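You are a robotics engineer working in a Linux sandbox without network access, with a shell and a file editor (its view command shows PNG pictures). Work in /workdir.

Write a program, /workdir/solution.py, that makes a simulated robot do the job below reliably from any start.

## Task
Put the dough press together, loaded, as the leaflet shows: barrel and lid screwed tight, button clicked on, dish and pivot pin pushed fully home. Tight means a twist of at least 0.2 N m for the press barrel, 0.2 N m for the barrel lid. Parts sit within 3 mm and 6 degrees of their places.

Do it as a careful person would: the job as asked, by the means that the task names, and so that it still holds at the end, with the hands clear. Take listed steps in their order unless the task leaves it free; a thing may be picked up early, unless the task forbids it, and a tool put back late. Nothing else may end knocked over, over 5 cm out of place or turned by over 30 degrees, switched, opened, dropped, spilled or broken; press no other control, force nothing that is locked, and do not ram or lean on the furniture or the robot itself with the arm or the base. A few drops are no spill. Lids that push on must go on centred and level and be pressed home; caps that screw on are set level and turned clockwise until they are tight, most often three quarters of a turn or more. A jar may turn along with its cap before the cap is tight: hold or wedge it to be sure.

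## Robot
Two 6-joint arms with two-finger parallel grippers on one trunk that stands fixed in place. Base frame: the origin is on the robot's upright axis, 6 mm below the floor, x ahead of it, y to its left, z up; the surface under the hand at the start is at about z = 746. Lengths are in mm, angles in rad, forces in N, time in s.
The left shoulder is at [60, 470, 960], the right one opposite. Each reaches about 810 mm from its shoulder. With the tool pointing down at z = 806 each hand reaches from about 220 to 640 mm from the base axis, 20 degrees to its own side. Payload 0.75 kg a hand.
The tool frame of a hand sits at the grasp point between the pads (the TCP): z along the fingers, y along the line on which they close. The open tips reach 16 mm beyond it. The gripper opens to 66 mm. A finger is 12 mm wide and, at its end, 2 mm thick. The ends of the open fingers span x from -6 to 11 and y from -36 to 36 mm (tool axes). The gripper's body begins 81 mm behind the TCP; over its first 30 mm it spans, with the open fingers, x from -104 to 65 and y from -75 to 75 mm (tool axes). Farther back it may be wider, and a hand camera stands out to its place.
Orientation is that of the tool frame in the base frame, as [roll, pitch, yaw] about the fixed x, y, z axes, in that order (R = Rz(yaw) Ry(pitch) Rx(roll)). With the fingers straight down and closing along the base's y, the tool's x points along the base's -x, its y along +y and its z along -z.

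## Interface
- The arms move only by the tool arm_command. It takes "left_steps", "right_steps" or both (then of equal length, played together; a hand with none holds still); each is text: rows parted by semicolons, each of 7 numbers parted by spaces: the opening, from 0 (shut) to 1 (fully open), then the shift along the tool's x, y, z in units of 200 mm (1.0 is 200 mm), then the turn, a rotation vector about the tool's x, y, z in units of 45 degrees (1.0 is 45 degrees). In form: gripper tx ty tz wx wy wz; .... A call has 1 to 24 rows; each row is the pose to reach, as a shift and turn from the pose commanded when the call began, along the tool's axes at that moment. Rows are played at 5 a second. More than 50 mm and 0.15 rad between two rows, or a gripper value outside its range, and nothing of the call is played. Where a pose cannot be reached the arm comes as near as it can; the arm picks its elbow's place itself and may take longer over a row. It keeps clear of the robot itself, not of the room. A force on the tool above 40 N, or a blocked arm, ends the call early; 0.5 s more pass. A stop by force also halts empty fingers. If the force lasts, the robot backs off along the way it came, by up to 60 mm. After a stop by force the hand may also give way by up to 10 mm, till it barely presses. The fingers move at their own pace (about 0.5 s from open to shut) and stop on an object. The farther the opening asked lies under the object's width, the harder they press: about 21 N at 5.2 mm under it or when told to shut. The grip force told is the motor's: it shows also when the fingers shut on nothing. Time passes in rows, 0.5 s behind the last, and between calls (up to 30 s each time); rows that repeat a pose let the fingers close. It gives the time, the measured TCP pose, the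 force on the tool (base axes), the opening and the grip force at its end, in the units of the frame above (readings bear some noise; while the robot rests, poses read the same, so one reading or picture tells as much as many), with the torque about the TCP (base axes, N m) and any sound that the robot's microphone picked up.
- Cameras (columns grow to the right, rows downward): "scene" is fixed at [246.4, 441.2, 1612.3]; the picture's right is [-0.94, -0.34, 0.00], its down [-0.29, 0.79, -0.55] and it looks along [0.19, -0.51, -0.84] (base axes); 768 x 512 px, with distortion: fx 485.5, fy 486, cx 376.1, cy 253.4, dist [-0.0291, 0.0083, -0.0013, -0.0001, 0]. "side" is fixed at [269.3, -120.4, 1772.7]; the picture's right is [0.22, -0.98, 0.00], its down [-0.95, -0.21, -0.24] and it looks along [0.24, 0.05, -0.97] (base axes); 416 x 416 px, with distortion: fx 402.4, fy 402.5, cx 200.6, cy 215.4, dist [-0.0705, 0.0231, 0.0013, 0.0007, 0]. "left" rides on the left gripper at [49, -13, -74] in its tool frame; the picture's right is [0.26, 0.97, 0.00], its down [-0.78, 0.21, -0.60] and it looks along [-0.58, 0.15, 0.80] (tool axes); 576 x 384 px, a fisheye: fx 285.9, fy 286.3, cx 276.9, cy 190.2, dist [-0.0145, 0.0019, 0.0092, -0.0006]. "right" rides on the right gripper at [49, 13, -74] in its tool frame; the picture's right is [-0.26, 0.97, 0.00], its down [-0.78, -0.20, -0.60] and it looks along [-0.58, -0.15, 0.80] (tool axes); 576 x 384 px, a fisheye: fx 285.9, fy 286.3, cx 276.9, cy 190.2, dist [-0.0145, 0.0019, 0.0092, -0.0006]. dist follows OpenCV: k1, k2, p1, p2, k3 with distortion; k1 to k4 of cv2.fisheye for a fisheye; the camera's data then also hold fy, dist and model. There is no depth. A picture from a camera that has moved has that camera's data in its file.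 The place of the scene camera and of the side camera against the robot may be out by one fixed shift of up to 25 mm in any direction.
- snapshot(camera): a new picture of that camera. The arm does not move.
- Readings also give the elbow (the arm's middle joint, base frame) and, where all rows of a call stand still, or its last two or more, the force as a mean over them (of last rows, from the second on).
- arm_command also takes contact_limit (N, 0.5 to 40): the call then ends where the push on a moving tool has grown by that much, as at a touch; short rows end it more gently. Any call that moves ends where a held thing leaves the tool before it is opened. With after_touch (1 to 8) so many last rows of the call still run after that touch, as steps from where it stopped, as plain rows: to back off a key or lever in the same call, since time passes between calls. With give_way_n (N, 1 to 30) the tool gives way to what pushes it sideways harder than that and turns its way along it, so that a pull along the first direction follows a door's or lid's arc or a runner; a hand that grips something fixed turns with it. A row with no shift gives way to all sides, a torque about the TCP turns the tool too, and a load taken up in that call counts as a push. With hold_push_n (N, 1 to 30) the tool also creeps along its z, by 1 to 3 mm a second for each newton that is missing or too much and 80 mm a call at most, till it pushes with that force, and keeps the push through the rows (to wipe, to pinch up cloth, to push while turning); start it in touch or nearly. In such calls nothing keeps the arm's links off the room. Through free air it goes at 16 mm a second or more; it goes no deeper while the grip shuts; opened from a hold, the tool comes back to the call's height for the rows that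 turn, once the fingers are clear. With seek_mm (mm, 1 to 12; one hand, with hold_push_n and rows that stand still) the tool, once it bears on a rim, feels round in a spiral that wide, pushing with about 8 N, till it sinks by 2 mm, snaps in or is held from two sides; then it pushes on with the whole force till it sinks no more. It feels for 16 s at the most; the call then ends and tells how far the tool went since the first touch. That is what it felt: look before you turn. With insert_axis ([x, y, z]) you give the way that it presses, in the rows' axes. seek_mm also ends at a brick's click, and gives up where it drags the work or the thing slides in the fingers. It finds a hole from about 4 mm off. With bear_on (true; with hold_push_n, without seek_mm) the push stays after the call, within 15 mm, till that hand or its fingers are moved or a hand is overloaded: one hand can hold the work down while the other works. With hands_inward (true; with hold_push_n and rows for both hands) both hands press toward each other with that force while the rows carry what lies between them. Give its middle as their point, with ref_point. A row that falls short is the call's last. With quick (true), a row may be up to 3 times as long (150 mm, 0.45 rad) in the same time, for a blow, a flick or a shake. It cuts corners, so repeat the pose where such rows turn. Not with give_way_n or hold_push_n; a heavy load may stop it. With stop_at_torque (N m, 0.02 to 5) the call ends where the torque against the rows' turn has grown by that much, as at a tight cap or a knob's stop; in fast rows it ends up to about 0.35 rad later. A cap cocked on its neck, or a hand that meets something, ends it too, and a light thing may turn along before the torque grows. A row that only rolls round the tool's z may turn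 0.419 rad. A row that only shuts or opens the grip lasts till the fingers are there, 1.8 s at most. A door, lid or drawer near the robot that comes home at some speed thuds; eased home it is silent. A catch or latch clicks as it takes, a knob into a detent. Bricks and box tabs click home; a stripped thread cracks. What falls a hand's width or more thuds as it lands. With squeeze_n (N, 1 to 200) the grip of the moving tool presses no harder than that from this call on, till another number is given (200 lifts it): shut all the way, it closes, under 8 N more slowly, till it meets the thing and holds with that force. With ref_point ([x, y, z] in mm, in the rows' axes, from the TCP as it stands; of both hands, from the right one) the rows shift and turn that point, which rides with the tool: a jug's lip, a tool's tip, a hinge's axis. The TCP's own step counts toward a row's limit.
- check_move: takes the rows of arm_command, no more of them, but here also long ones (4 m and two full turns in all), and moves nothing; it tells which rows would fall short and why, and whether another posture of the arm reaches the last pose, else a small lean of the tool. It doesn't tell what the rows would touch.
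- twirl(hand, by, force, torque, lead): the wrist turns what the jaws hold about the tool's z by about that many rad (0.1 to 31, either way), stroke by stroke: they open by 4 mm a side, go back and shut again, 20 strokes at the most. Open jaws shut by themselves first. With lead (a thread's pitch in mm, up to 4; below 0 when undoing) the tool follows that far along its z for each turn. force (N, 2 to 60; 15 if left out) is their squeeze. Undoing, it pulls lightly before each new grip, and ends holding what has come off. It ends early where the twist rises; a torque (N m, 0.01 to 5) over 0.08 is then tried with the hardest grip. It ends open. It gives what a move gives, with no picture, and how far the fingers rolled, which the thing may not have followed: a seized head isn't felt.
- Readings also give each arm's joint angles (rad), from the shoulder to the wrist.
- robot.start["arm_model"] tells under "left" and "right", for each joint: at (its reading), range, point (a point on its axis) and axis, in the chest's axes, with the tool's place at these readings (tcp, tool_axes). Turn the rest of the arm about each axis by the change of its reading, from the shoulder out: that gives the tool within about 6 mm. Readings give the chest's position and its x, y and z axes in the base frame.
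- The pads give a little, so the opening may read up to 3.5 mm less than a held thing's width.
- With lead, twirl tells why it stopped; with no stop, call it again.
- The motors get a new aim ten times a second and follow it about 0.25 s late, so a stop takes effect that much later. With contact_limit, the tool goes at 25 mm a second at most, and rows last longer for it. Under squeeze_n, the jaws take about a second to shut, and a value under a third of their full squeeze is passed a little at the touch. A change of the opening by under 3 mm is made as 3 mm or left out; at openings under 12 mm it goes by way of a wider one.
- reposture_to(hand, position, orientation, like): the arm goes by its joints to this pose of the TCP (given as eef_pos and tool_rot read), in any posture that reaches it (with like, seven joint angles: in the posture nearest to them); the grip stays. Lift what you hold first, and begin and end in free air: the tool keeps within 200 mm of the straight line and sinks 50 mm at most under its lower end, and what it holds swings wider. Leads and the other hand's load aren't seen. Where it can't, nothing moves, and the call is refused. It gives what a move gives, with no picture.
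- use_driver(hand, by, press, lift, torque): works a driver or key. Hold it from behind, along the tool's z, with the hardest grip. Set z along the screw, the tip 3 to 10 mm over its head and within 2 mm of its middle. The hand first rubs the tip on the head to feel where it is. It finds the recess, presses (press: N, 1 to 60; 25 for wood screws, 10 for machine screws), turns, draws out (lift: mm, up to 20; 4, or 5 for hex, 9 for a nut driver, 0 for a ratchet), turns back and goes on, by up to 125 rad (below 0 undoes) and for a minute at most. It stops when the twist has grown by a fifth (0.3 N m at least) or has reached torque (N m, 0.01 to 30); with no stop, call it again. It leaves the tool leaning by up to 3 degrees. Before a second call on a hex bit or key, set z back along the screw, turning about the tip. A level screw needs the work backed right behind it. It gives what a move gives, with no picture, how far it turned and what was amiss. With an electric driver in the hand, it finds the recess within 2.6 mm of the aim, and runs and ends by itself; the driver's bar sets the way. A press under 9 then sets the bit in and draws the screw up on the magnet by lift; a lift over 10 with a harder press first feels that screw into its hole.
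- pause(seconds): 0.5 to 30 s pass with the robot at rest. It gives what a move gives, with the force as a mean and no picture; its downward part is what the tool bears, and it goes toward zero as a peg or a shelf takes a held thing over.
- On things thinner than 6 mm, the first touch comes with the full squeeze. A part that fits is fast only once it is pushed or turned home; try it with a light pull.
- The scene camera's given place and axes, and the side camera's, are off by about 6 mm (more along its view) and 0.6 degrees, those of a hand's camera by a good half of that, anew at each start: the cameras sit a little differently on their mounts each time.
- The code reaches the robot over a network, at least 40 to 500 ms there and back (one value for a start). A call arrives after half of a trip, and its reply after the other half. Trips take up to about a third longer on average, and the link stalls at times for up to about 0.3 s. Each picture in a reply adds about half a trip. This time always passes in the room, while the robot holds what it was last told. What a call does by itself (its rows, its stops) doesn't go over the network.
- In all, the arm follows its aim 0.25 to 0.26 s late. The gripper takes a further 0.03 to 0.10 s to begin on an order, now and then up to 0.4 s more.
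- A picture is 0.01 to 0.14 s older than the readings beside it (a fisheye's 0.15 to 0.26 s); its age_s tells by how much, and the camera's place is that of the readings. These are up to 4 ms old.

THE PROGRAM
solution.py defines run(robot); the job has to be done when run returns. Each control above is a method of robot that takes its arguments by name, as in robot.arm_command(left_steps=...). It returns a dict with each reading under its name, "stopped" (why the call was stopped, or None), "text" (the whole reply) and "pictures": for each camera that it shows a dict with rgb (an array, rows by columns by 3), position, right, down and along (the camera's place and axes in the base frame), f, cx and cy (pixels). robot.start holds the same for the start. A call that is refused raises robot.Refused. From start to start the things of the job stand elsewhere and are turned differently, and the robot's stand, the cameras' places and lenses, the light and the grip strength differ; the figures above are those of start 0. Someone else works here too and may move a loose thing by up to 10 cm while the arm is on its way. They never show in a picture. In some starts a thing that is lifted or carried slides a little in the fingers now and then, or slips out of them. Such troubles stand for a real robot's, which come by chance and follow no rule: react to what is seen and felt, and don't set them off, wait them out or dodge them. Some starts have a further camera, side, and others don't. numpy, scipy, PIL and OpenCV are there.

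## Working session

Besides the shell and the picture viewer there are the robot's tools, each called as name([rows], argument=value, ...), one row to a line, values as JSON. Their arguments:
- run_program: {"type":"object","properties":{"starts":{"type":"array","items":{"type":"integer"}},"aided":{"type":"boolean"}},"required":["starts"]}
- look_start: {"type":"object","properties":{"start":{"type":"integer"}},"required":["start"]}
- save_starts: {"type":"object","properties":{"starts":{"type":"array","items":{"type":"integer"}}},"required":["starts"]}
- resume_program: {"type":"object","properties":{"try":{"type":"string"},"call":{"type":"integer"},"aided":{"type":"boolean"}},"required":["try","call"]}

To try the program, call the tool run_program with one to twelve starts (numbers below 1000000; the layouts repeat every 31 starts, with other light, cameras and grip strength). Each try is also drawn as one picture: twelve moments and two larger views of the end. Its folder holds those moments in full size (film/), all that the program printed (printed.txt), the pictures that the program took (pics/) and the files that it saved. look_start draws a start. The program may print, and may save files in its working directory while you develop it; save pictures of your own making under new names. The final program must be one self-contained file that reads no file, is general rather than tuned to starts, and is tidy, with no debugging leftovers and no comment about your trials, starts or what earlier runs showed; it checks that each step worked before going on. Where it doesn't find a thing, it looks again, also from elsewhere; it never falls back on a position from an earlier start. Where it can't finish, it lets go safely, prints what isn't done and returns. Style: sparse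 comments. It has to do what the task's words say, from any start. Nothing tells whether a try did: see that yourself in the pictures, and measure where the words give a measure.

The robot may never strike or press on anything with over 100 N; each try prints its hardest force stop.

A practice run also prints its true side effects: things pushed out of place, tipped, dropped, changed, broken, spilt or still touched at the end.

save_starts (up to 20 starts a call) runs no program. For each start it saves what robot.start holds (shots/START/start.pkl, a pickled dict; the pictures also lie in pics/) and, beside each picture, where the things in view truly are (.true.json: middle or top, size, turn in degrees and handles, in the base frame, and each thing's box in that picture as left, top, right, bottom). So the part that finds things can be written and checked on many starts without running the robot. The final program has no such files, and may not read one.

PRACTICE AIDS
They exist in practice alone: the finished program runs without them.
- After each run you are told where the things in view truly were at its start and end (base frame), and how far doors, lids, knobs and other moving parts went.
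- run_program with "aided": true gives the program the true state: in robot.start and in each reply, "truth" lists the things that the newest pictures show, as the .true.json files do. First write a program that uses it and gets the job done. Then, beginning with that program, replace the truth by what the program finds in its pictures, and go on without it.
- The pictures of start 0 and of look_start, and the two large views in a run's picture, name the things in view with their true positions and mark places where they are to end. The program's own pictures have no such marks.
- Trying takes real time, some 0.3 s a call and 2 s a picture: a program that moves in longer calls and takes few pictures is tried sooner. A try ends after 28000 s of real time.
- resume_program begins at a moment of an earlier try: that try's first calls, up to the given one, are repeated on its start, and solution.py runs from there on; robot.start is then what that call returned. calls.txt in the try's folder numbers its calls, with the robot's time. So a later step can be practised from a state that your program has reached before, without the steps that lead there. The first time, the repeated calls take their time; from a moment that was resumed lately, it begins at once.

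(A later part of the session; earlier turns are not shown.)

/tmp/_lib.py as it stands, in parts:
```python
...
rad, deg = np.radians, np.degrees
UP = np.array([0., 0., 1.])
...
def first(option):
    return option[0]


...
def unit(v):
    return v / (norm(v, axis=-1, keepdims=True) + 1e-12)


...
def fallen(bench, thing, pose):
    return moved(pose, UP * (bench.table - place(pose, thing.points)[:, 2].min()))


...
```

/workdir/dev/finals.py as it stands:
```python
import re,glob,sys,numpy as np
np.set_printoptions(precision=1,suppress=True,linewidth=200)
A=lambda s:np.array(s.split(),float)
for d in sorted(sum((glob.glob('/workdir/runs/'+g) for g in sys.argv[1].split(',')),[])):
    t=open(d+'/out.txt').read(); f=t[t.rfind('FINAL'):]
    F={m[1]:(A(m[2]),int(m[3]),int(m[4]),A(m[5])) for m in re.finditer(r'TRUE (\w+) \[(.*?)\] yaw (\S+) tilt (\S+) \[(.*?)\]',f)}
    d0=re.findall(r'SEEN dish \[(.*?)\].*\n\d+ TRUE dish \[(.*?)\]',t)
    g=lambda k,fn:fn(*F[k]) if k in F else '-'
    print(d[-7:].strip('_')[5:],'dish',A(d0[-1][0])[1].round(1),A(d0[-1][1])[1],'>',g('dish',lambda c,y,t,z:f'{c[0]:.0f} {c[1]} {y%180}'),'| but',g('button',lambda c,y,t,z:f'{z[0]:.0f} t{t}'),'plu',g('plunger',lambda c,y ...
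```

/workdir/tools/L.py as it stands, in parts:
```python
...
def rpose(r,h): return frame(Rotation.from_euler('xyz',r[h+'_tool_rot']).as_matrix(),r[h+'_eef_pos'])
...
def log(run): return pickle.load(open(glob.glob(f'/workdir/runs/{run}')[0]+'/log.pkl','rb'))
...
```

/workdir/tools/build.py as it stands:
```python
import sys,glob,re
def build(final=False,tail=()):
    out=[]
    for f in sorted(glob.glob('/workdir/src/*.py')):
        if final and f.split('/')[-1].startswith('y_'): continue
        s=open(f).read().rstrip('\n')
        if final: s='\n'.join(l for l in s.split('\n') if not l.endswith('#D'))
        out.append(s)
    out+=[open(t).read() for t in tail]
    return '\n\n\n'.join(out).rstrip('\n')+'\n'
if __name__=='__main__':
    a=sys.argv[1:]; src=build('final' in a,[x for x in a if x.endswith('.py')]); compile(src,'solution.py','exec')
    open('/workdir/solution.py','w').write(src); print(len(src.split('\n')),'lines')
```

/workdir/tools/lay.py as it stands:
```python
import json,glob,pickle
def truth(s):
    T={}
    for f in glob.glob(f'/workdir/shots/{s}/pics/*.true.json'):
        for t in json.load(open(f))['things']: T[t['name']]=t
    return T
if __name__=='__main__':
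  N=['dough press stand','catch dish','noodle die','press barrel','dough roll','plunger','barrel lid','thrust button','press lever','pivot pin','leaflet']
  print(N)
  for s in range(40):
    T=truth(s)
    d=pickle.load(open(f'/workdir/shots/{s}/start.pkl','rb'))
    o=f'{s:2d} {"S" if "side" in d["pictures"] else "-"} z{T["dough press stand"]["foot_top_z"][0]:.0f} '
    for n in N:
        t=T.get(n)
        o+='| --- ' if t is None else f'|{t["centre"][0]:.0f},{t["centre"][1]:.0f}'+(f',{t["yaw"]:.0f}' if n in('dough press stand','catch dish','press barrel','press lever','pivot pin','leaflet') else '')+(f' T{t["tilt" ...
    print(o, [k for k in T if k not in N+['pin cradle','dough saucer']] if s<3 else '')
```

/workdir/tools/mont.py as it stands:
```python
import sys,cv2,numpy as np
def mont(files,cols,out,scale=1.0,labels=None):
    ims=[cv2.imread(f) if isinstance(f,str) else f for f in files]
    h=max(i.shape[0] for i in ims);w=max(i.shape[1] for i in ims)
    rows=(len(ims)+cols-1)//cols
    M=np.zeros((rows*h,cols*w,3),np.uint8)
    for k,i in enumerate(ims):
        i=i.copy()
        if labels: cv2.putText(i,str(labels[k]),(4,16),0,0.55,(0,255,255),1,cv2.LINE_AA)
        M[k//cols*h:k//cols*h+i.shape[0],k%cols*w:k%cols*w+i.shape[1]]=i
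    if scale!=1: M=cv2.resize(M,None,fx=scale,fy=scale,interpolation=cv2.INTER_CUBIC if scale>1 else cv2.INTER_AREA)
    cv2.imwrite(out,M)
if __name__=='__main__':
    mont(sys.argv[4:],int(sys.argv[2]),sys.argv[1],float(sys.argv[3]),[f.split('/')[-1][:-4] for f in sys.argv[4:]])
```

```bash
cd /workdir && cat > dev/doughs2.py <<'EOF'
import sys,re; sys.path.insert(0,'/workdir/tools')
from L import *
ALL=[]
for d in sorted(sum((glob.glob('/workdir/runs/'+g) for g in sys.argv[1].split(',')),[])):
    run=d.split('/')[-1]; rows=[]; held=[]
    for l in log(run):
        if l[0]!='move': continue
        r=l[5]; T={t['name']:t for t in r.get('truth',[])}
        if 'dough roll' in T and 'dough press stand' in T and 'press barrel' in T:
            t=T['dough roll']; p=np.array(t['centre'])-T['press barrel']['centre']
            if norm(p[:2])<8 and p[2]<66:
                if p[2]>4: R=rpose(r,l[1]); y=unit(R[:3,1]*[1,1,0]); x=np.cross(UP,y); tilt=deg(np.arcsin(R[:3,2]@x))
                (rows if p[2]<4 else held).append([p@x,p@y,p[2],t['tilt'],r[l[1]+'_gripper_width']])
    if rows:
        R=np.array(rows); H=np.array(held); ALL.append([tilt,*H[0,:2],*H[-2,:2],*H[-1,:5],*R[0,:2],*R[-40:,:2].mean(0)])
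A=np.array(ALL); print('tilt first(2) last(2) relaxed(x y z tilt w) fallen(2) end(2)'); print(A.mean(0)); print(A.std(0))
for n,a,b in (('feed',1,3),('relax',3,5),('fall',5,10),('later',10,12)): D=A[:,b:b+2]-A[:,a:a+2]; print(n,D.mean(0),D.std(0))
print(np.corrcoef(A[:,0],A[:,10])[0,1], np.corrcoef(A[:,8],norm(A[:,10:12]-A[:,5:7],axis=1))[0,1])
for lo,hi in ((-60,-17),(-17,-5),(-5,5),(5,17),(17,60)): k=(A[:,0]>lo)&(A[:,0]<=hi); print(lo,hi,k.sum(),A[k].mean(0) if k.any() else '')
EOF
python3 dev/doughs2.py '052*,054*,055*,056*'
```

```text
tilt first(2) last(2) relaxed(x y z tilt w) fallen(2) end(2)
[-4.87 -0.86  0.03 -0.97  0.15 -0.77  0.14 33.38  0.23 38.68 -0.26 -0.18 -0.36 -0.02]
[6.64 0.81 0.76 0.92 0.89 1.03 1.07 4.29 0.47 1.06 1.58 1.27 1.58 1.26]
feed [-0.12  0.12] [1.03 0.74]
relax [ 0.2  -0.01] [0.53 0.47]
fall [ 0.51 -0.32] [1.53 1.45]
later [-0.1   0.16] [0.66 0.53]
0.05795203642710922 0.18179724672976852
-60 -17 2 [-20.22  -0.87   0.    -1.47   0.23  -1.05   0.5   29.     1.    38.35  -0.24  -1.63  -0.81  -1.58]
-17 -5 19 [-11.03  -0.71   0.07  -1.03   0.18  -0.84   0.1   34.53   0.16  38.76  -0.31  -0.27  -0.39  -0.06]
-5 5 27 [ 0.59 -0.96 -0.01 -0.9   0.12 -0.7   0.14 32.89  0.22 38.65 -0.23 -0.01 -0.31  0.13]
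5 17 0 
17 60 0 
```

```bash
cd /workdir; python3 tools/build.py dev/t_run.py
```

```text
2382 lines
```

run_program(starts=[78,79,81,82,85,86,87,88,89,90,91,92], aided=true)

```text
start 78: the program ran to its end; ended at 1348 s after 600 calls; force stops 0; side effects: none; picture: runs/060_start78/film.png
truly, at the start (base frame, mm): dough press stand middle [477.0, 100.0, 835.0], turned 9.0 degrees; catch dish middle [296.0, 314.0, 740.0], turned 12.0 degrees; noodle die middle [389.0, 244.0, 739.0], turned -63.0 degrees; dough roll middle [420.0, 355.0, 757.0], turned -95.0 degrees; plunger middle [274.0, -68.0, 760.0], turned 57.0 degrees; press lever middle [497.0, -147.0, 743.0], turned -113.0 degrees; pivot pin middle [362.0, -203.0, 746.0], turned -113.0 degrees; press barrel middle [612.0, 277.0, 761.0], turned -125.0 degrees; barrel lid middle [236.0, -186.0, 741.0], turned 17.0 degrees; thrust button middle [237.0, 75.0, 740.0], turned 106.0 degrees; pin cradle middle [359.0, -204.0, 740.0], turned -112.0 degrees; dough saucer middle [420.0, 355.0, 738.0], turned -95.0 degrees; blue tiffin tin middle [500.0, -409.0, 753.0], turned -4.0 degrees; leaflet middle [678.0, -50.0, 864.0], turned -93.0 degrees; pink tray middle [295.0, -489.0, 747.0], turned -94.0 degrees
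truly, at the end (base frame, mm): dough press stand middle [389.0, 1.0, 835.0], turned -40.0 degrees; catch dish middle [360.0, 3.0, 755.0], turned 140.0 degrees; noodle die middle [375.0, 19.0, 804.0], turned 169.0 degrees; dough roll middle [375.0, 19.0, 831.0], turned -91.0 degrees; plunger middle [375.0, 20.0, 879.0], turned 119.0 degrees; press lever middle [362.0, 28.0, 924.0], turned -39.0 degrees; pivot pin middle [426.0, -31.0, 925.0], turned -40.0 degrees; press barrel middle [375.0, 19.0, 832.0], turned -173.0 degrees; barrel lid middle [375.0, 19.0, 874.0], turned -99.0 degrees; thrust button middle [375.0, 20.0, 908.0], turned -83.0 degrees; pink tray middle [295.0, -489.0, 747.0], turned -94.0 degrees; dough saucer middle [420.0, 355.0, 738.0], turned -95.0 degrees; blue tiffin tin middle [500.0, -409.0, 753.0], turned -4.0 degrees; folded teal t-shirt middle [475.0, 591.0, 761.0]; folded grey t-shirt middle [469.0, 585.0, 741.0]; tiffin lid middle [488.0, -569.0, 746.0], turned -94.0 degrees

start 79: the program ran to its end; ended at 1121 s after 602 calls; force stops 0; side effects: none; picture: runs/060_start79/film.png
truly, at the start (base frame, mm): dough press stand middle [591.0, 105.0, 850.0], turned -132.0 degrees; catch dish middle [312.0, 370.0, 756.0], turned -176.0 degrees; noodle die middle [289.0, -6.0, 755.0], turned 157.0 degrees; dough roll middle [457.0, 304.0, 772.0], turned -97.0 degrees; plunger middle [311.0, 154.0, 776.0], turned -76.0 degrees; press lever middle [607.0, -207.0, 759.0], turned -107.0 degrees; pivot pin middle [342.0, -185.0, 761.0], turned -117.0 degrees; press barrel middle [519.0, -72.0, 776.0], turned -2.0 degrees; barrel lid middle [400.0, -49.0, 757.0], turned -160.0 degrees; thrust button middle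 [423.0, -217.0, 756.0], turned -61.0 degrees; pin cradle middle [339.0, -185.0, 755.0], turned -116.0 degrees; dough saucer middle [457.0, 304.0, 754.0], turned -97.0 degrees
truly, at the end (base frame, mm): dough press stand middle [407.0, 32.0, 850.0], turned -101.0 degrees; catch dish middle [395.0, 56.0, 771.0], turned 79.0 degrees; noodle die middle [416.0, 53.0, 820.0], turned -177.0 degrees; dough roll middle [415.0, 55.0, 847.0], turned -125.0 degrees; plunger middle [416.0, 53.0, 895.0], turned -42.0 degrees; press lever middle [419.0, 68.0, 942.0], turned -101.0 degrees; pivot pin middle [396.0, -17.0, 941.0], turned -101.0 degrees; press barrel middle [416.0, 53.0, 848.0], turned 13.0 degrees; barrel lid middle [416.0, 53.0, 889.0], turned -95.0 degrees; thrust button middle [417.0, 53.0, 925.0], turned 168.0 degrees; pink tray middle [337.0, -544.0, 762.0], turned -95.0 degrees; folded teal t-shirt middle [532.0, 533.0, 777.0]; dough saucer middle [457.0, 304.0, 754.0], turned -97.0 degrees; blue tiffin tin middle [543.0, -467.0, 768.0], turned -5.0 degrees; folded grey t-shirt middle [526.0, 528.0, 757.0]; tiffin lid middle [529.0, -626.0, 761.0], turned -95.0 degrees

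start 81: the program ran to its end; ended at 1184 s after 651 calls; force stops 0; side effects: none; picture: runs/060_start81/film.png
truly, at the start (base frame, mm): dough press stand middle [549.0, 51.0, 836.0], turned 59.0 degrees; catch dish middle [263.0, 68.0, 742.0], turned -26.0 degrees; noodle die middle [372.0, 99.0, 741.0], turned 61.0 degrees; dough roll middle [520.0, 236.0, 758.0], turned -97.0 degrees; plunger middle [379.0, -19.0, 762.0], turned -69.0 degrees; press lever middle [540.0, -178.0, 745.0], turned -130.0 degrees; pivot pin middle [336.0, -261.0, 747.0], turned -98.0 degrees; press barrel middle [370.0, 282.0, 762.0], turned 20.0 degrees; barrel lid middle [244.0, -229.0, 743.0], turned 68.0 degrees; thrust button middle [393.0, -170.0, 742.0], turned -63.0 degrees; dough saucer middle [520.0, 236.0, 740.0], turned -97.0 degrees; pin cradle middle [333.0, -262.0, 741.0], turned -97.0 degrees
truly, at the end (base frame, mm): dough press stand middle [391.0, -13.0, 836.0], turned -39.0 degrees; catch dish middle [363.0, -12.0, 757.0], turned -39.0 degrees; noodle die middle [377.0, 5.0, 806.0], turned -99.0 degrees; dough roll middle [377.0, 6.0, 832.0], turned -123.0 degrees; plunger middle [376.0, 6.0, 880.0], turned -42.0 degrees; press lever middle [364.0, 16.0, 925.0], turned -39.0 degrees; pivot pin middle [429.0, -44.0, 926.0], turned -39.0 degrees; press barrel middle [376.0, 5.0, 834.0], turned -175.0 degrees; barrel lid middle [376.0, 5.0, 875.0], turned -126.0 degrees; thrust button middle [376.0, 6.0, 909.0], turned -13.0 degrees; blue tiffin tin middle [499.0, -489.0, 754.0], turned -7.0 degrees; folded teal t-shirt middle [516.0, 511.0, 763.0]; folded grey t-shirt middle [510.0, 506.0, 743.0]; pink tray middle [291.0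, -560.0, 748.0], turned -97.0 degrees; pin cradle middle [332.0, -263.0, 741.0], turned -97.0 degrees; tiffin lid middle [480.0, -648.0, 747.0], turned -97.0 degrees

start 82: the program ran to its end; ended at 1112 s after 610 calls; force stops 0; side effects: none; picture: runs/060_start82/film.png
truly, at the start (base frame, mm): dough press stand middle [594.0, 38.0, 841.0], turned -8.0 degrees; catch dish middle [444.0, 308.0, 747.0], turned -124.0 degrees; noodle die middle [442.0, 161.0, 746.0], turned -168.0 degrees; dough roll middle [623.0, 197.0, 763.0], turned -107.0 degrees; plunger middle [445.0, -86.0, 767.0], turned -105.0 degrees; press lever middle [580.0, -150.0, 750.0], turned -116.0 degrees; pivot pin middle [478.0, -191.0, 752.0], turned -126.0 degrees; press barrel middle [391.0, 55.0, 767.0], turned 100.0 degrees; barrel lid middle [365.0, -206.0, 748.0], turned 4.0 degrees; thrust button middle [472.0, 32.0, 747.0], turned 118.0 degrees; pin cradle middle [475.0, -190.0, 746.0], turned -125.0 degrees; dough saucer middle [623.0, 197.0, 745.0], turned -107.0 degrees; blue tiffin tin middle [567.0, -466.0, 759.0], turned -6.0 degrees; pink tray middle [361.0, -541.0, 753.0], turned -96.0 degrees
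truly, at the end (base frame, mm): dough press stand middle [442.0, 76.0, 841.0], turned -19.0 degrees; catch dish middle [417.0, 68.0, 762.0], turned -19.0 degrees; noodle die middle [423.0, 88.0, 811.0], turned 38.0 degrees; dough roll middle [424.0, 91.0, 838.0], turned -126.0 degrees; plunger middle [423.0, 89.0, 886.0], turned -50.0 degrees; press lever middle [408.0, 93.0, 931.0], turned -18.0 degrees; pivot pin middle [489.0, 60.0, 932.0], turned -20.0 degrees; press barrel middle [423.0, 88.0, 839.0], turned -133.0 degrees; barrel lid middle [423.0, 88.0, 880.0], turned 85.0 degrees; thrust button middle [423.0, 89.0, 915.0], turned 123.0 degrees; pink tray middle [361.0, -541.0, 753.0], turned -96.0 degrees; folded teal t-shirt middle [565.0, 535.0, 768.0]; blue tiffin tin middle [567.0, -466.0, 759.0], turned -6.0 degrees; folded grey t-shirt middle [559.0, 529.0, 748.0]; tiffin lid middle [552.0, -625.0, 752.0], turned -96.0 degrees; pin cradle middle [477.0, -189.0, 746.0], turned -125.0 degrees

start 85: the program ran to its end; ended at 1214 s after 552 calls; force stops 0; side effects: none; picture: runs/060_start85/film.png
truly, at the start (base frame, mm): dough press stand middle [533.0, 63.0, 852.0], turned -59.0 degrees; catch dish middle [279.0, 242.0, 757.0], turned 94.0 degrees; noodle die middle [354.0, 159.0, 756.0], turned 82.0 degrees; dough roll middle [415.0, 304.0, 774.0], turned -81.0 degrees; plunger middle [351.0, -43.0, 777.0], turned -105.0 degrees; press lever middle [569.0, -174.0, 760.0], turned -99.0 degrees; pivot pin middle [371.0, -188.0, 763.0], turned -92.0 degrees; press barrel middle [259.0, 102.0, 778.0], turned 5.0 degrees; barrel lid middle [465.0, -297.0, 758.0], turned 4.0 degrees; thrust button middle [457.0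, -215.0, 757.0], turned 53.0 degrees; dough saucer middle [415.0, 304.0, 755.0], turned -81.0 degrees; pin cradle middle [369.0, -189.0, 757.0], turned -91.0 degrees
truly, at the end (base frame, mm): dough press stand middle [421.0, 46.0, 852.0], turned -28.0 degrees; catch dish middle [393.0, 42.0, 772.0], turned 152.0 degrees; noodle die middle [404.0, 61.0, 821.0], turned -47.0 degrees; dough roll middle [404.0, 61.0, 848.0], turned -89.0 degrees; plunger middle [403.0, 62.0, 895.0], turned -72.0 degrees; press lever middle [390.0, 69.0, 940.0], turned -28.0 degrees; pivot pin middle [464.0, 22.0, 942.0], turned -29.0 degrees; press barrel middle [404.0, 61.0, 849.0], turned -148.0 degrees; barrel lid middle [404.0, 61.0, 891.0], turned -49.0 degrees; thrust button middle [403.0, 62.0, 924.0], turned 135.0 degrees; pink tray middle [310.0, -520.0, 764.0], turned -94.0 degrees; blue tiffin tin middle [514.0, -438.0, 770.0], turned -4.0 degrees; folded teal t-shirt middle [481.0, 561.0, 778.0]; dough saucer middle [415.0, 304.0, 755.0], turned -80.0 degrees; folded grey t-shirt middle [475.0, 556.0, 758.0]; tiffin lid middle [503.0, -598.0, 763.0], turned -94.0 degrees

start 86: the program ran to its end; ended at 1386 s after 754 calls; force stops 0; side effects: none; picture: runs/060_start86/film.png
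truly, at the start (base frame, mm): dough press stand middle [387.0, 71.0, 836.0], turned -128.0 degrees; catch dish middle [283.0, 324.0, 742.0], turned -102.0 degrees; noodle die middle [283.0, 227.0, 740.0], turned -80.0 degrees; dough roll middle [424.0, 269.0, 758.0], turned -93.0 degrees; plunger middle [498.0, -149.0, 762.0], turned 81.0 degrees; press lever middle [593.0, -210.0, 744.0], turned -76.0 degrees; pivot pin middle [401.0, -135.0, 747.0], turned -85.0 degrees; press barrel middle [566.0, 194.0, 762.0], turned -17.0 degrees; barrel lid middle [573.0, -26.0, 743.0], turned 0.0 degrees; thrust button middle [458.0, -277.0, 741.0], turned 138.0 degrees; dough saucer middle [424.0, 269.0, 740.0], turned -93.0 degrees; pin cradle middle [399.0, -137.0, 741.0], turned -84.0 degrees; folded teal t-shirt middle [399.0, 517.0, 763.0]; folded grey t-shirt middle [394.0, 510.0, 743.0]; leaflet middle [760.0, -17.0, 866.0], turned -86.0 degrees
truly, at the end (base frame, mm): dough press stand middle [354.0, 6.0, 836.0], turned -98.0 degrees; catch dish middle [341.0, 29.0, 757.0], turned -98.0 degrees; noodle die middle [362.0, 28.0, 805.0], turned 53.0 degrees; dough roll middle [362.0, 26.0, 833.0], turned -103.0 degrees; plunger middle [362.0, 27.0, 881.0], turned 110.0 degrees; press lever middle [364.0, 43.0, 927.0], turned -97.0 degrees; pivot pin middle [346.0, -43.0, 927.0], turned -98.0 degrees; press barrel middle [362.0, 28.0, 833.0], turned -15.0 degrees; barrel lid middle [362.0, 28.0, 875.0], turned 54.0 degrees; thrust button middle [362.0, 27.0, 911.0], turned -153.0 degrees; folded teal t-shirt middle [399.0, 517.0, 763.0]; folded grey t-shirt middle [394.0, 510.0, 743.0]; pink tray middle [388.0, -578.0, 748.0], turned -85.0 degrees; dough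 saucer middle [424.0, 269.0, 740.0], turned -93.0 degrees; blue tiffin tin middle [578.0, -467.0, 754.0], turned 5.0 degrees; tiffin lid middle [591.0, -627.0, 747.0], turned -85.0 degrees

start 87: the program ran to its end; ended at 1084 s after 574 calls; force stops 0; side effects: none; picture: runs/060_start87/film.png
truly, at the start (base frame, mm): dough press stand middle [519.0, 12.0, 846.0], turned -4.0 degrees; catch dish middle [365.0, 284.0, 752.0], turned -130.0 degrees; noodle die middle [475.0, 156.0, 750.0], turned 107.0 degrees; dough roll middle [540.0, 264.0, 768.0], turned -99.0 degrees; plunger middle [348.0, -295.0, 772.0], turned 32.0 degrees; press lever middle [558.0, -208.0, 754.0], turned -77.0 degrees; pivot pin middle [445.0, -247.0, 757.0], turned -123.0 degrees; press barrel middle [327.0, 64.0, 772.0], turned 82.0 degrees; barrel lid middle [360.0, -166.0, 753.0], turned 78.0 degrees; thrust button middle [286.0, 150.0, 751.0], turned 67.0 degrees; dough saucer middle [540.0, 264.0, 750.0], turned -99.0 degrees; pin cradle middle [442.0, -246.0, 751.0], turned -121.0 degrees
truly, at the end (base frame, mm): dough press stand middle [419.0, 101.0, 846.0], turned -24.0 degrees; catch dish middle [393.0, 95.0, 767.0], turned -24.0 degrees; noodle die middle [400.0, 115.0, 815.0], turned -24.0 degrees; dough roll middle [399.0, 114.0, 842.0], turned -107.0 degrees; plunger middle [400.0, 115.0, 890.0], turned 157.0 degrees; press lever middle [386.0, 122.0, 935.0], turned -24.0 degrees; pivot pin middle [463.0, 79.0, 937.0], turned -24.0 degrees; press barrel middle [400.0, 115.0, 843.0], turned -132.0 degrees; barrel lid middle [400.0, 115.0, 885.0], turned 173.0 degrees; thrust button middle [400.0, 115.0, 919.0], turned 83.0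 degrees; folded teal t-shirt middle [530.0, 505.0, 773.0]; pink tray middle [340.0, -573.0, 758.0], turned -95.0 degrees; folded grey t-shirt middle [524.0, 500.0, 753.0]; blue tiffin tin middle [545.0, -495.0, 764.0], turned -5.0 degrees; pin cradle middle [443.0, -246.0, 751.0], turned -121.0 degrees; dough saucer middle [540.0, 264.0, 750.0], turned -99.0 degrees

start 88: the program ran to its end; ended at 1514 s after 661 calls; force stops 0; side effects: none; picture: runs/060_start88/film.png
truly, at the start (base frame, mm): dough press stand middle [512.0, 53.0, 851.0], turned 156.0 degrees; catch dish middle [356.0, 345.0, 757.0], turned 25.0 degrees; noodle die middle [329.0, 93.0, 756.0], turned -178.0 degrees; dough roll middle [479.0, 257.0, 773.0], turned -93.0 degrees; plunger middle [320.0, -271.0, 777.0], turned 105.0 degrees; press lever middle [561.0, -183.0, 760.0], turned -109.0 degrees; pivot pin middle [443.0, -124.0, 762.0], turned -126.0 degrees; press barrel middle [286.0, 229.0, 777.0], turned 15.0 degrees; barrel lid middle [273.0, -185.0, 758.0], turned -110.0 degrees; thrust button middle [310.0, -18.0, 757.0], turned 130.0 degrees; pin cradle middle [440.0, -123.0, 756.0], turned -125.0 degrees; dough saucer middle [479.0, 257.0, 755.0], turned -93.0 degrees; blue tiffin tin middle [525.0, -447.0, 769.0], turned -2.0 degrees; leaflet middle [754.0, 43.0, 881.0], turned -90.0 degrees; pink tray middle [323.0, -533.0, 763.0], turned -92.0 degrees
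truly, at the end (base frame, mm): dough press stand middle [372.0, 83.0, 851.0], turned -100.0 degrees; catch dish middle [360.0, 107.0, 772.0], turned 80.0 degrees; noodle die middle [381.0, 104.0, 821.0], turned -51.0 degrees; dough roll middle [381.0, 105.0, 848.0], turned -131.0 degrees; plunger middle [381.0, 104.0, 896.0], turned -42.0 degrees; press lever middle [384.0, 119.0, 941.0], turned -100.0 degrees; pivot pin middle [361.0, 35.0, 942.0], turned -100.0 degrees; press barrel middle [381.0, 104.0, 849.0], turned 27.0 degrees; barrel lid middle [381.0, 104.0, 891.0], turned -164.0 degrees; thrust button middle [381.0, 105.0, 925.0], turned -179.0 degrees; folded teal t-shirt middle [469.0, 552.0, 778.0]; pink tray middle [323.0, -533.0, 763.0], turned -92.0 degrees; folded grey t-shirt middle [463.0, 546.0, 758.0]; blue tiffin tin middle [525.0, -447.0, 769.0], turned -2.0 degrees; dough saucer middle [479.0, 257.0, 755.0], turned -93.0 degrees; tiffin lid middle [518.0, -607.0, 762.0], turned -92.0 degrees

start 89: the program ran to its end; ended at 1082 s after 595 calls; force stops 0; side effects: none; picture: runs/060_start89/film.png
truly, at the start (base frame, mm): dough press stand middle [410.0, -26.0, 845.0], turned 1.0 degrees; catch dish middle [326.0, 221.0, 751.0], turned 113.0 degrees; noodle die middle [613.0, -63.0, 749.0], turned 18.0 degrees; dough roll middle [485.0, 190.0, 767.0], turned -117.0 degrees; plunger middle [266.0, 82.0, 771.0], turned 29.0 degrees; press lever middle [580.0, -207.0, 753.0], turned -78.0 degrees; pivot pin middle [389.0, -176.0, 756.0], turned -85.0 degrees; press barrel middle [592.0, 121.0, 771.0], turned -87.0 degrees; barrel lid middle [462.0, -383.0, 752.0], turned -76.0 degrees; thrust button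 middle [258.0, -101.0, 750.0], turned 148.0 degrees; dough saucer middle [485.0, 190.0, 749.0], turned -117.0 degrees; pin cradle middle [386.0, -177.0, 750.0], turned -84.0 degrees; leaflet middle [773.0, -33.0, 875.0], turned -86.0 degrees
truly, at the end (base frame, mm): dough press stand middle [450.0, 45.0, 845.0], turned -24.0 degrees; catch dish middle [424.0, 38.0, 766.0], turned 156.0 degrees; noodle die middle [432.0, 58.0, 814.0], turned 21.0 degrees; dough roll middle [433.0, 58.0, 842.0], turned -125.0 degrees; plunger middle [432.0, 59.0, 890.0], turned 67.0 degrees; press lever middle [418.0, 65.0, 936.0], turned -24.0 degrees; pivot pin middle [495.0, 24.0, 936.0], turned -27.0 degrees; press barrel middle [432.0, 58.0, 842.0], turned -158.0 degrees; barrel lid middle [432.0, 58.0, 884.0], turned 21.0 degrees; thrust button middle [432.0, 59.0, 920.0], turned -147.0 degrees; folded teal t-shirt middle [461.0, 472.0, 772.0]; folded grey t-shirt middle [455.0, 465.0, 752.0]; pink tray middle [353.0, -618.0, 757.0], turned -90.0 degrees; blue tiffin tin middle [552.0, -525.0, 763.0], turned 0.0 degrees; dough saucer middle [485.0, 190.0, 749.0], turned -117.0 degrees; pin cradle middle [386.0, -177.0, 750.0], turned -84.0 degrees

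start 90: the program ran to its end; ended at 1256 s after 669 calls; force stops 0; side effects: none; picture: runs/060_start90/film.png
truly, at the start (base frame, mm): dough press stand middle [315.0, 261.0, 845.0], turned -13.0 degrees; catch dish middle [292.0, 403.0, 750.0], turned 76.0 degrees; noodle die middle [568.0, 102.0, 749.0], turned -113.0 degrees; dough roll middle [459.0, 458.0, 767.0], turned -88.0 degrees; plunger middle [288.0, 103.0, 770.0], turned -86.0 degrees; press lever middle [435.0, 52.0, 753.0], turned -58.0 degrees; pivot pin middle [326.0, -24.0, 756.0], turned -90.0 degrees; press barrel middle [559.0, 343.0, 770.0], turned -134.0 degrees; barrel lid middle [327.0, -107.0, 751.0], turned -7.0 degrees; thrust button middle [510.0, -84.0, 750.0], turned 83.0 degrees; pin cradle middle [323.0, -25.0, 750.0], turned -89.0 degrees; dough saucer middle [459.0, 458.0, 748.0], turned -88.0 degrees; blue tiffin tin middle [532.0, -307.0, 763.0], turned -1.0 degrees; pink tray middle [333.0, -399.0, 757.0], turned -91.0 degrees
truly, at the end (base frame, mm): dough press stand middle [415.0, 90.0, 845.0], turned -65.0 degrees; catch dish middle [390.0, 105.0, 765.0], turned 115.0 degrees; noodle die middle [410.0, 112.0, 814.0], turned 64.0 degrees; dough roll middle [409.0, 112.0, 841.0], turned -130.0 degrees; plunger middle [410.0, 112.0, 889.0], turned -79.0 degrees; press lever middle [404.0, 126.0, 934.0], turned -65.0 degrees; pivot pin middle [435.0, 44.0, 935.0], turned -67.0 degrees; press barrel middle [410.0, 112.0, 842.0], turned 55.0 degrees; barrel lid middle [410.0, 112.0, 884.0], turned -1.0 degrees; thrust button middle [410.0, 112.0, 918.0], turned 18.0 degrees; pink tray middle [333.0, -399.0, 757.0], turned -91.0 degrees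; dough saucer middle [459.0, 458.0, 748.0], turned -88.0 degrees; tiffin lid middle [530.0, -467.0, 756.0], turned -91.0 degrees; blue tiffin tin middle [532.0, -307.0, 763.0], turned -1.0 degrees; folded teal t-shirt middle [444.0, 690.0, 771.0]; folded grey t-shirt middle [439.0, 684.0, 751.0]

start 91: the program ran to its end; ended at 1086 s after 591 calls; force stops 0; side effects: none; picture: runs/060_start91/film.png
truly, at the start (base frame, mm): dough press stand middle [272.0, 86.0, 841.0], turned -115.0 degrees; catch dish middle [282.0, 280.0, 746.0], turned 4.0 degrees; noodle die middle [531.0, 47.0, 745.0], turned 111.0 degrees; dough roll middle [399.0, 336.0, 763.0], turned -86.0 degrees; plunger middle [434.0, -12.0, 766.0], turned 152.0 degrees; press lever middle [527.0, -173.0, 749.0], turned -85.0 degrees; pivot pin middle [368.0, -197.0, 752.0], turned -130.0 degrees; press barrel middle [461.0, 222.0, 766.0], turned 87.0 degrees; barrel lid middle [315.0, -93.0, 747.0], turned 37.0 degrees; thrust button middle [410.0, -81.0, 746.0], turned 100.0 degrees; blue tiffin tin middle [467.0, -425.0, 759.0], turned -5.0 degrees; tiffin lid middle [454.0, -584.0, 752.0], turned -95.0 degrees; pink tray middle [262.0, -503.0, 753.0], turned -95.0 degrees; pin cradle middle [365.0, -196.0, 746.0], turned -129.0 degrees; dough saucer middle [399.0, 336.0, 744.0], turned -86.0 degrees
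truly, at the end (base frame, mm): dough press stand middle [356.0, 19.0, 841.0], turned -96.0 degrees; catch dish middle [342.0, 42.0, 761.0], turned 84.0 degrees; noodle die middle [363.0, 41.0, 810.0], turned 116.0 degrees; dough roll middle [364.0, 39.0, 837.0], turned -139.0 degrees; plunger middle [364.0, 41.0, 885.0], turned 115.0 degrees; press lever middle [366.0, 56.0, 930.0], turned -96.0 degrees; pivot pin middle [351.0, -31.0, 931.0], turned -96.0 degrees; press barrel middle [363.0, 41.0, 838.0], turned 53.0 degrees; barrel lid middle [363.0, 41.0, 880.0], turned -82.0 degrees; thrust button middle [364.0, 41.0, 914.0], turned 64.0 degrees; blue tiffin tin middle [467.0, -425.0, 759.0], turned -5.0 degrees; dough saucer middle [399.0, 336.0, 744.0], turned -86.0 degrees; folded teal t-shirt middle [451.0, 575.0, 767.0]; pink tray middle [262.0, -503.0, 753.0], turned -95.0 degrees; folded grey t-shirt middle [445.0, 570.0, 747.0]; tiffin lid middle [454.0, -584.0, 752.0], turned -95.0 degrees

start 92: the program ran to its end; ended at 1177 s after 640 calls; force stops 0; side effects: none; picture: runs/060_start92/film.png
truly, at the start (base frame, mm): dough press stand middle [556.0, 106.0, 848.0], turned -158.0 degrees; catch dish middle [372.0, 16.0, 753.0], turned 47.0 degrees; noodle die middle [304.0, 224.0, 752.0], turned 149.0 degrees; dough roll middle [559.0, 272.0, 770.0], turned -103.0 degrees; plunger middle [334.0, -226.0, 773.0], turned -13.0 degrees; press lever middle [630.0, -173.0, 756.0], turned -107.0 degrees; pivot pin middle [513.0, -132.0, 759.0], turned -110.0 degrees; press barrel middle [353.0, 355.0, 773.0], turned -123.0 degrees; barrel lid middle [393.0, -124.0, 754.0], turned -74.0 degrees; thrust button middle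 [480.0, -207.0, 753.0], turned 161.0 degrees; pin cradle middle [510.0, -132.0, 753.0], turned -108.0 degrees; dough saucer middle [559.0, 272.0, 751.0], turned -103.0 degrees
truly, at the end (base frame, mm): dough press stand middle [382.0, 29.0, 848.0], turned -107.0 degrees; catch dish middle [372.0, 54.0, 768.0], turned 73.0 degrees; noodle die middle [392.0, 48.0, 817.0], turned -93.0 degrees; dough roll middle [391.0, 48.0, 844.0], turned -168.0 degrees; plunger middle [393.0, 49.0, 892.0], turned 36.0 degrees; press lever middle [399.0, 64.0, 936.0], turned -107.0 degrees; pivot pin middle [366.0, -18.0, 938.0], turned -107.0 degrees; press barrel middle [393.0, 49.0, 845.0], turned 42.0 degrees; barrel lid middle [393.0, 49.0, 887.0], turned -142.0 degrees; thrust button middle [393.0, 49.0, 920.0], turned -141.0 degrees; pink tray middle [430.0, -531.0, 760.0], turned -87.0 degrees; folded teal t-shirt middle [471.0, 563.0, 774.0]; folded grey t-shirt middle [465.0, 556.0, 754.0]; dough saucer middle [559.0, 272.0, 751.0], turned -103.0 degrees; blue tiffin tin middle [623.0, -426.0, 766.0], turned 3.0 degrees; tiffin lid middle [632.0, -586.0, 759.0], turned -87.0 degrees
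```

```bash
cd /workdir && python3 tools/sum.py '060*'; python3 dev/finals.py '060*'; python3 dev/knocks.py '060*'
```

```text
060_start78 ~plu 
  !69 'the plunger is not where it was') place_stand>set_aside>pick>take_hold
   ~plu sta@151 dis[-1.6 -0.4 0.4] dis@189 die@214 T0.42 bar@311 dou@337 plu@365 T0.11 T0.4 lid@480 J32 J39 but@517 ~lev lev[-0.2 -0.5 -2.2] lev@567 pin[-0.1 -0.5 -0.0] pin@595 dis[-1.5 -0.3 0.5] dis@598
060_start79 ~bar ~lid ~die 
  !83 'the die is not where it was') place_stand>set_aside>pick>take_hold
   sta@151 dis[2.4 -0.0 0.4] dis@184 die@206 ~bar T0.05 T0.36 bar@323 dou@348 plu@376 ~lid T0.42 lid@487 J32 but@521 ~lev lev[1.6 0.7 1.3] lev@567 pin[0.0 -0.9 -0.0] pin@596 dis[1.6 -0.3 0.7] dis@600
060_start81 ~dis ~die ~plu ~plu sta@155 ~dis dis[-0.3 0.2 0.6] dis@204 die@230 T0.39 bar@330 dou@358 
  !368 'stopped in row 5 (right hand): the held thing left the tool') insert_plunger>lower>line_up>travel>follow>send
   plu@434 T0.43 lid@538 J32 J39 but@570 ~lev lev[-1.3 -0.1 -1.4] lev@617 pin[-0.2 -0.4 -0.1] pin@646 dis[-0.1 -0.3 0.8] dis@649
060_start82 ~bar ~plu ~but ~die sta@167 dis[0.1 0.0 0.7] dis@202 die@227 T0.39 bar@325 dou@350 plu@376 T0.07 T0.4 lid@493 J32 but@524 ~lev lev[-0.3 -0.4 -2.5] lev@574 pin[-0.2 -0.2 -0.1] pin@604 dis[-0.1 0.0 0.8] dis@608
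060_start85 ~die ~plu sta@109 dis[-2.1 -0.1 0.1] dis@147 die@175 c5 T0.5 bar@282 dou@307 plu@334 T0.38 lid@433 J32 but@467 ~lev lev[-0.4 -0.4 -0.6] lev@514 pin[-0.1 -0.6 0.0] pin@547 dis[-1.5 -0.0 0.2] dis@550
060_start86 sta@77 dis[1.2 -0.3 0.6] dis@111 die@138 T0.07 ~bar T0.28 T0.64 bar@384 dou@409 
  !418 'stopped in row 6 (right hand): the held thing left the tool') insert_plunger>lower>fetch>pick>glide>follow>send
   plu@486 ~lid T0.42 lid@605 J32 but@638 
  !648 'stopped in row 7 (right hand): the held thing left the tool') lay_lever_in>line_up>travel>follow>send
   lev[-2.1 -0.3 -0.3] lev@719 pin[0.1 -0.3 -0.1] pin@749 dis[1.1 -0.4 1.0] dis@752
060_start87 ~bar ~die sta@110 dis[0.1 -0.6 0.2] dis@148 die@172 ~bar T0.73 bar@297 dou@321 c2 plu@356 T0.46 lid@455 J32 but@489 ~lev lev[-1.0 -0.4 -1.7] lev@538 pin[-0.1 -1.1 -0.0] pin@568 dis[-0.0 -0.5 1.3] dis@572
060_start88 ~die ~but ~bar sta@190 dis[1.3 0.0 0.7] dis@224 die@247 T0.43 bar@342 dou@367 plu@399 T0.46 lid@497 J32 but@528 ~lev 
  !537 'stopped in row 6 (right hand): the held thing left the tool') lay_lever_in>fetch_lever>fetch>set_aside>pick>glide>follow>send
   ~lev lev[0.8 -0.0 -0.2] lev@621 pin[-0.1 -1.1 -0.1] pin@656 dis[1.1 -0.2 0.8] dis@659
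060_start89 sta@81 dis[0.3 -0.4 -0.2] dis@119 die@141 ~bar T0.52 bar@268 dou@296 
  !298 'the plunger is not where it was') insert_plunger>lower>fetch>pick>take_hold
   plu@360 T0.83 lid@466 J32 but@500 ~lev lev[0.2 -0.2 0.5] lev@548 pin[-1.3 -13.8 -0.4] pin[-0.6 0.1 -0.2] pin@590 dis[-0.3 -0.6 0.9] dis@593
060_start90 ~lev ~dis ~plu sta@202 dis[-0.9 -0.3 1.0] dis@236 
  !239 'the die is not where it was') seat_die>lower>fetch>pick>take_hold
   ~die die@317 T0.44 bar@414 dou@440 plu@468 T0.39 lid@570 J32 but@603 lev[1.3 -0.1 -1.2] lev@634 pin[0.1 0.1 -0.0] pin@663 dis[-1.1 -0.2 0.5] dis@667
060_start91 ~bar ~lid ~but ~plu sta@167 dis[1.3 -0.2 0.5] dis@200 die@222 T0.45 bar@318 dou@343 plu@373 T0.41 lid@480 J32 but@514 lev[-0.5 -0.3 -1.8] lev@547 pin[0.1 -0.0 -0.0] pin@586 dis[0.9 -0.3 0.7] dis@589
060_start92 ~dis ~dis sta@124 
  !127 'the dish is not where it was') slide_dish_in>fetch>pick>take_hold
   dis[1.3 -0.1 0.6] dis@194 die@216 T0.07 T0.4 T0.43 bar@325 dou@350 c5 plu@392 ~lid T0.38 lid@521 J32 but@554 ~lev lev[-0.3 -0.2 -1.4] lev@600 pin[-0.3 -0.1 -0.1] pin@635 dis[0.9 -0.5 0.5] dis@638
78 dish -0.4 -22.1 > -1 -22.1 0 | but 167 t0 plu 118 lev -16 192 y1 t1 pin -5.7 y0
79 dish -0.3 -21.4 > 1 -21.4 0 | but 170 t0 plu 120 lev -15 195 y0 t1 pin -6.4 y0
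81 dish -0.4 -21.8 > 0 -21.8 0 | but 168 t0 plu 119 lev -17 192 y0 t1 pin -5.2 y0
82 dish 0.0 -20.7 > 2 -20.7 0 | but 168 t0 plu 119 lev -15 193 y1 t1 pin -4.8 y-1
85 dish -0.1 -21.7 > -0 -21.7 0 | but 167 t0 plu 118 lev -16 191 y0 t1 pin -6.0 y-1
86 dish -0.4 -21.1 > 2 -21.1 0 | but 170 t0 plu 120 lev -16 194 y1 t1 pin -6.1 y0
87 dish -0.6 -21.1 > 1 -21.1 0 | but 167 t0 plu 118 lev -16 192 y0 t1 pin -7.2 y0
88 dish -0.3 -21.0 > 1 -21.0 0 | but 169 t0 plu 120 lev -15 193 y0 t0 pin -7.5 y0
89 dish -0.6 -22.0 > 2 -22.0 0 | but 170 t0 plu 120 lev -15 194 y0 t0 pin -5.9 y-3
90 dish -0.2 -21.3 > -2 -21.3 0 | but 167 t0 plu 118 lev -15 192 y0 t1 pin -6.3 y-2
91 dish -0.3 -21.3 > 1 -21.3 0 | but 167 t0 plu 118 lev -15 192 y0 t1 pin -4.7 y0
92 dish -0.5 -21.9 > 2 -21.9 0 | but 167 t0 plu 118 lev -16 191 y0 t1 pin -6.6 y0
060_start78 plunger@68 travel/stand 51
060_start79 die@82 travel/stand 63
060_start85 plunger@24 travel/stand 65
060_start86 roll@393 travel/dough 275
060_start90 die@53 travel/stand 98
060_start92 dish@126 travel/dish 61
```

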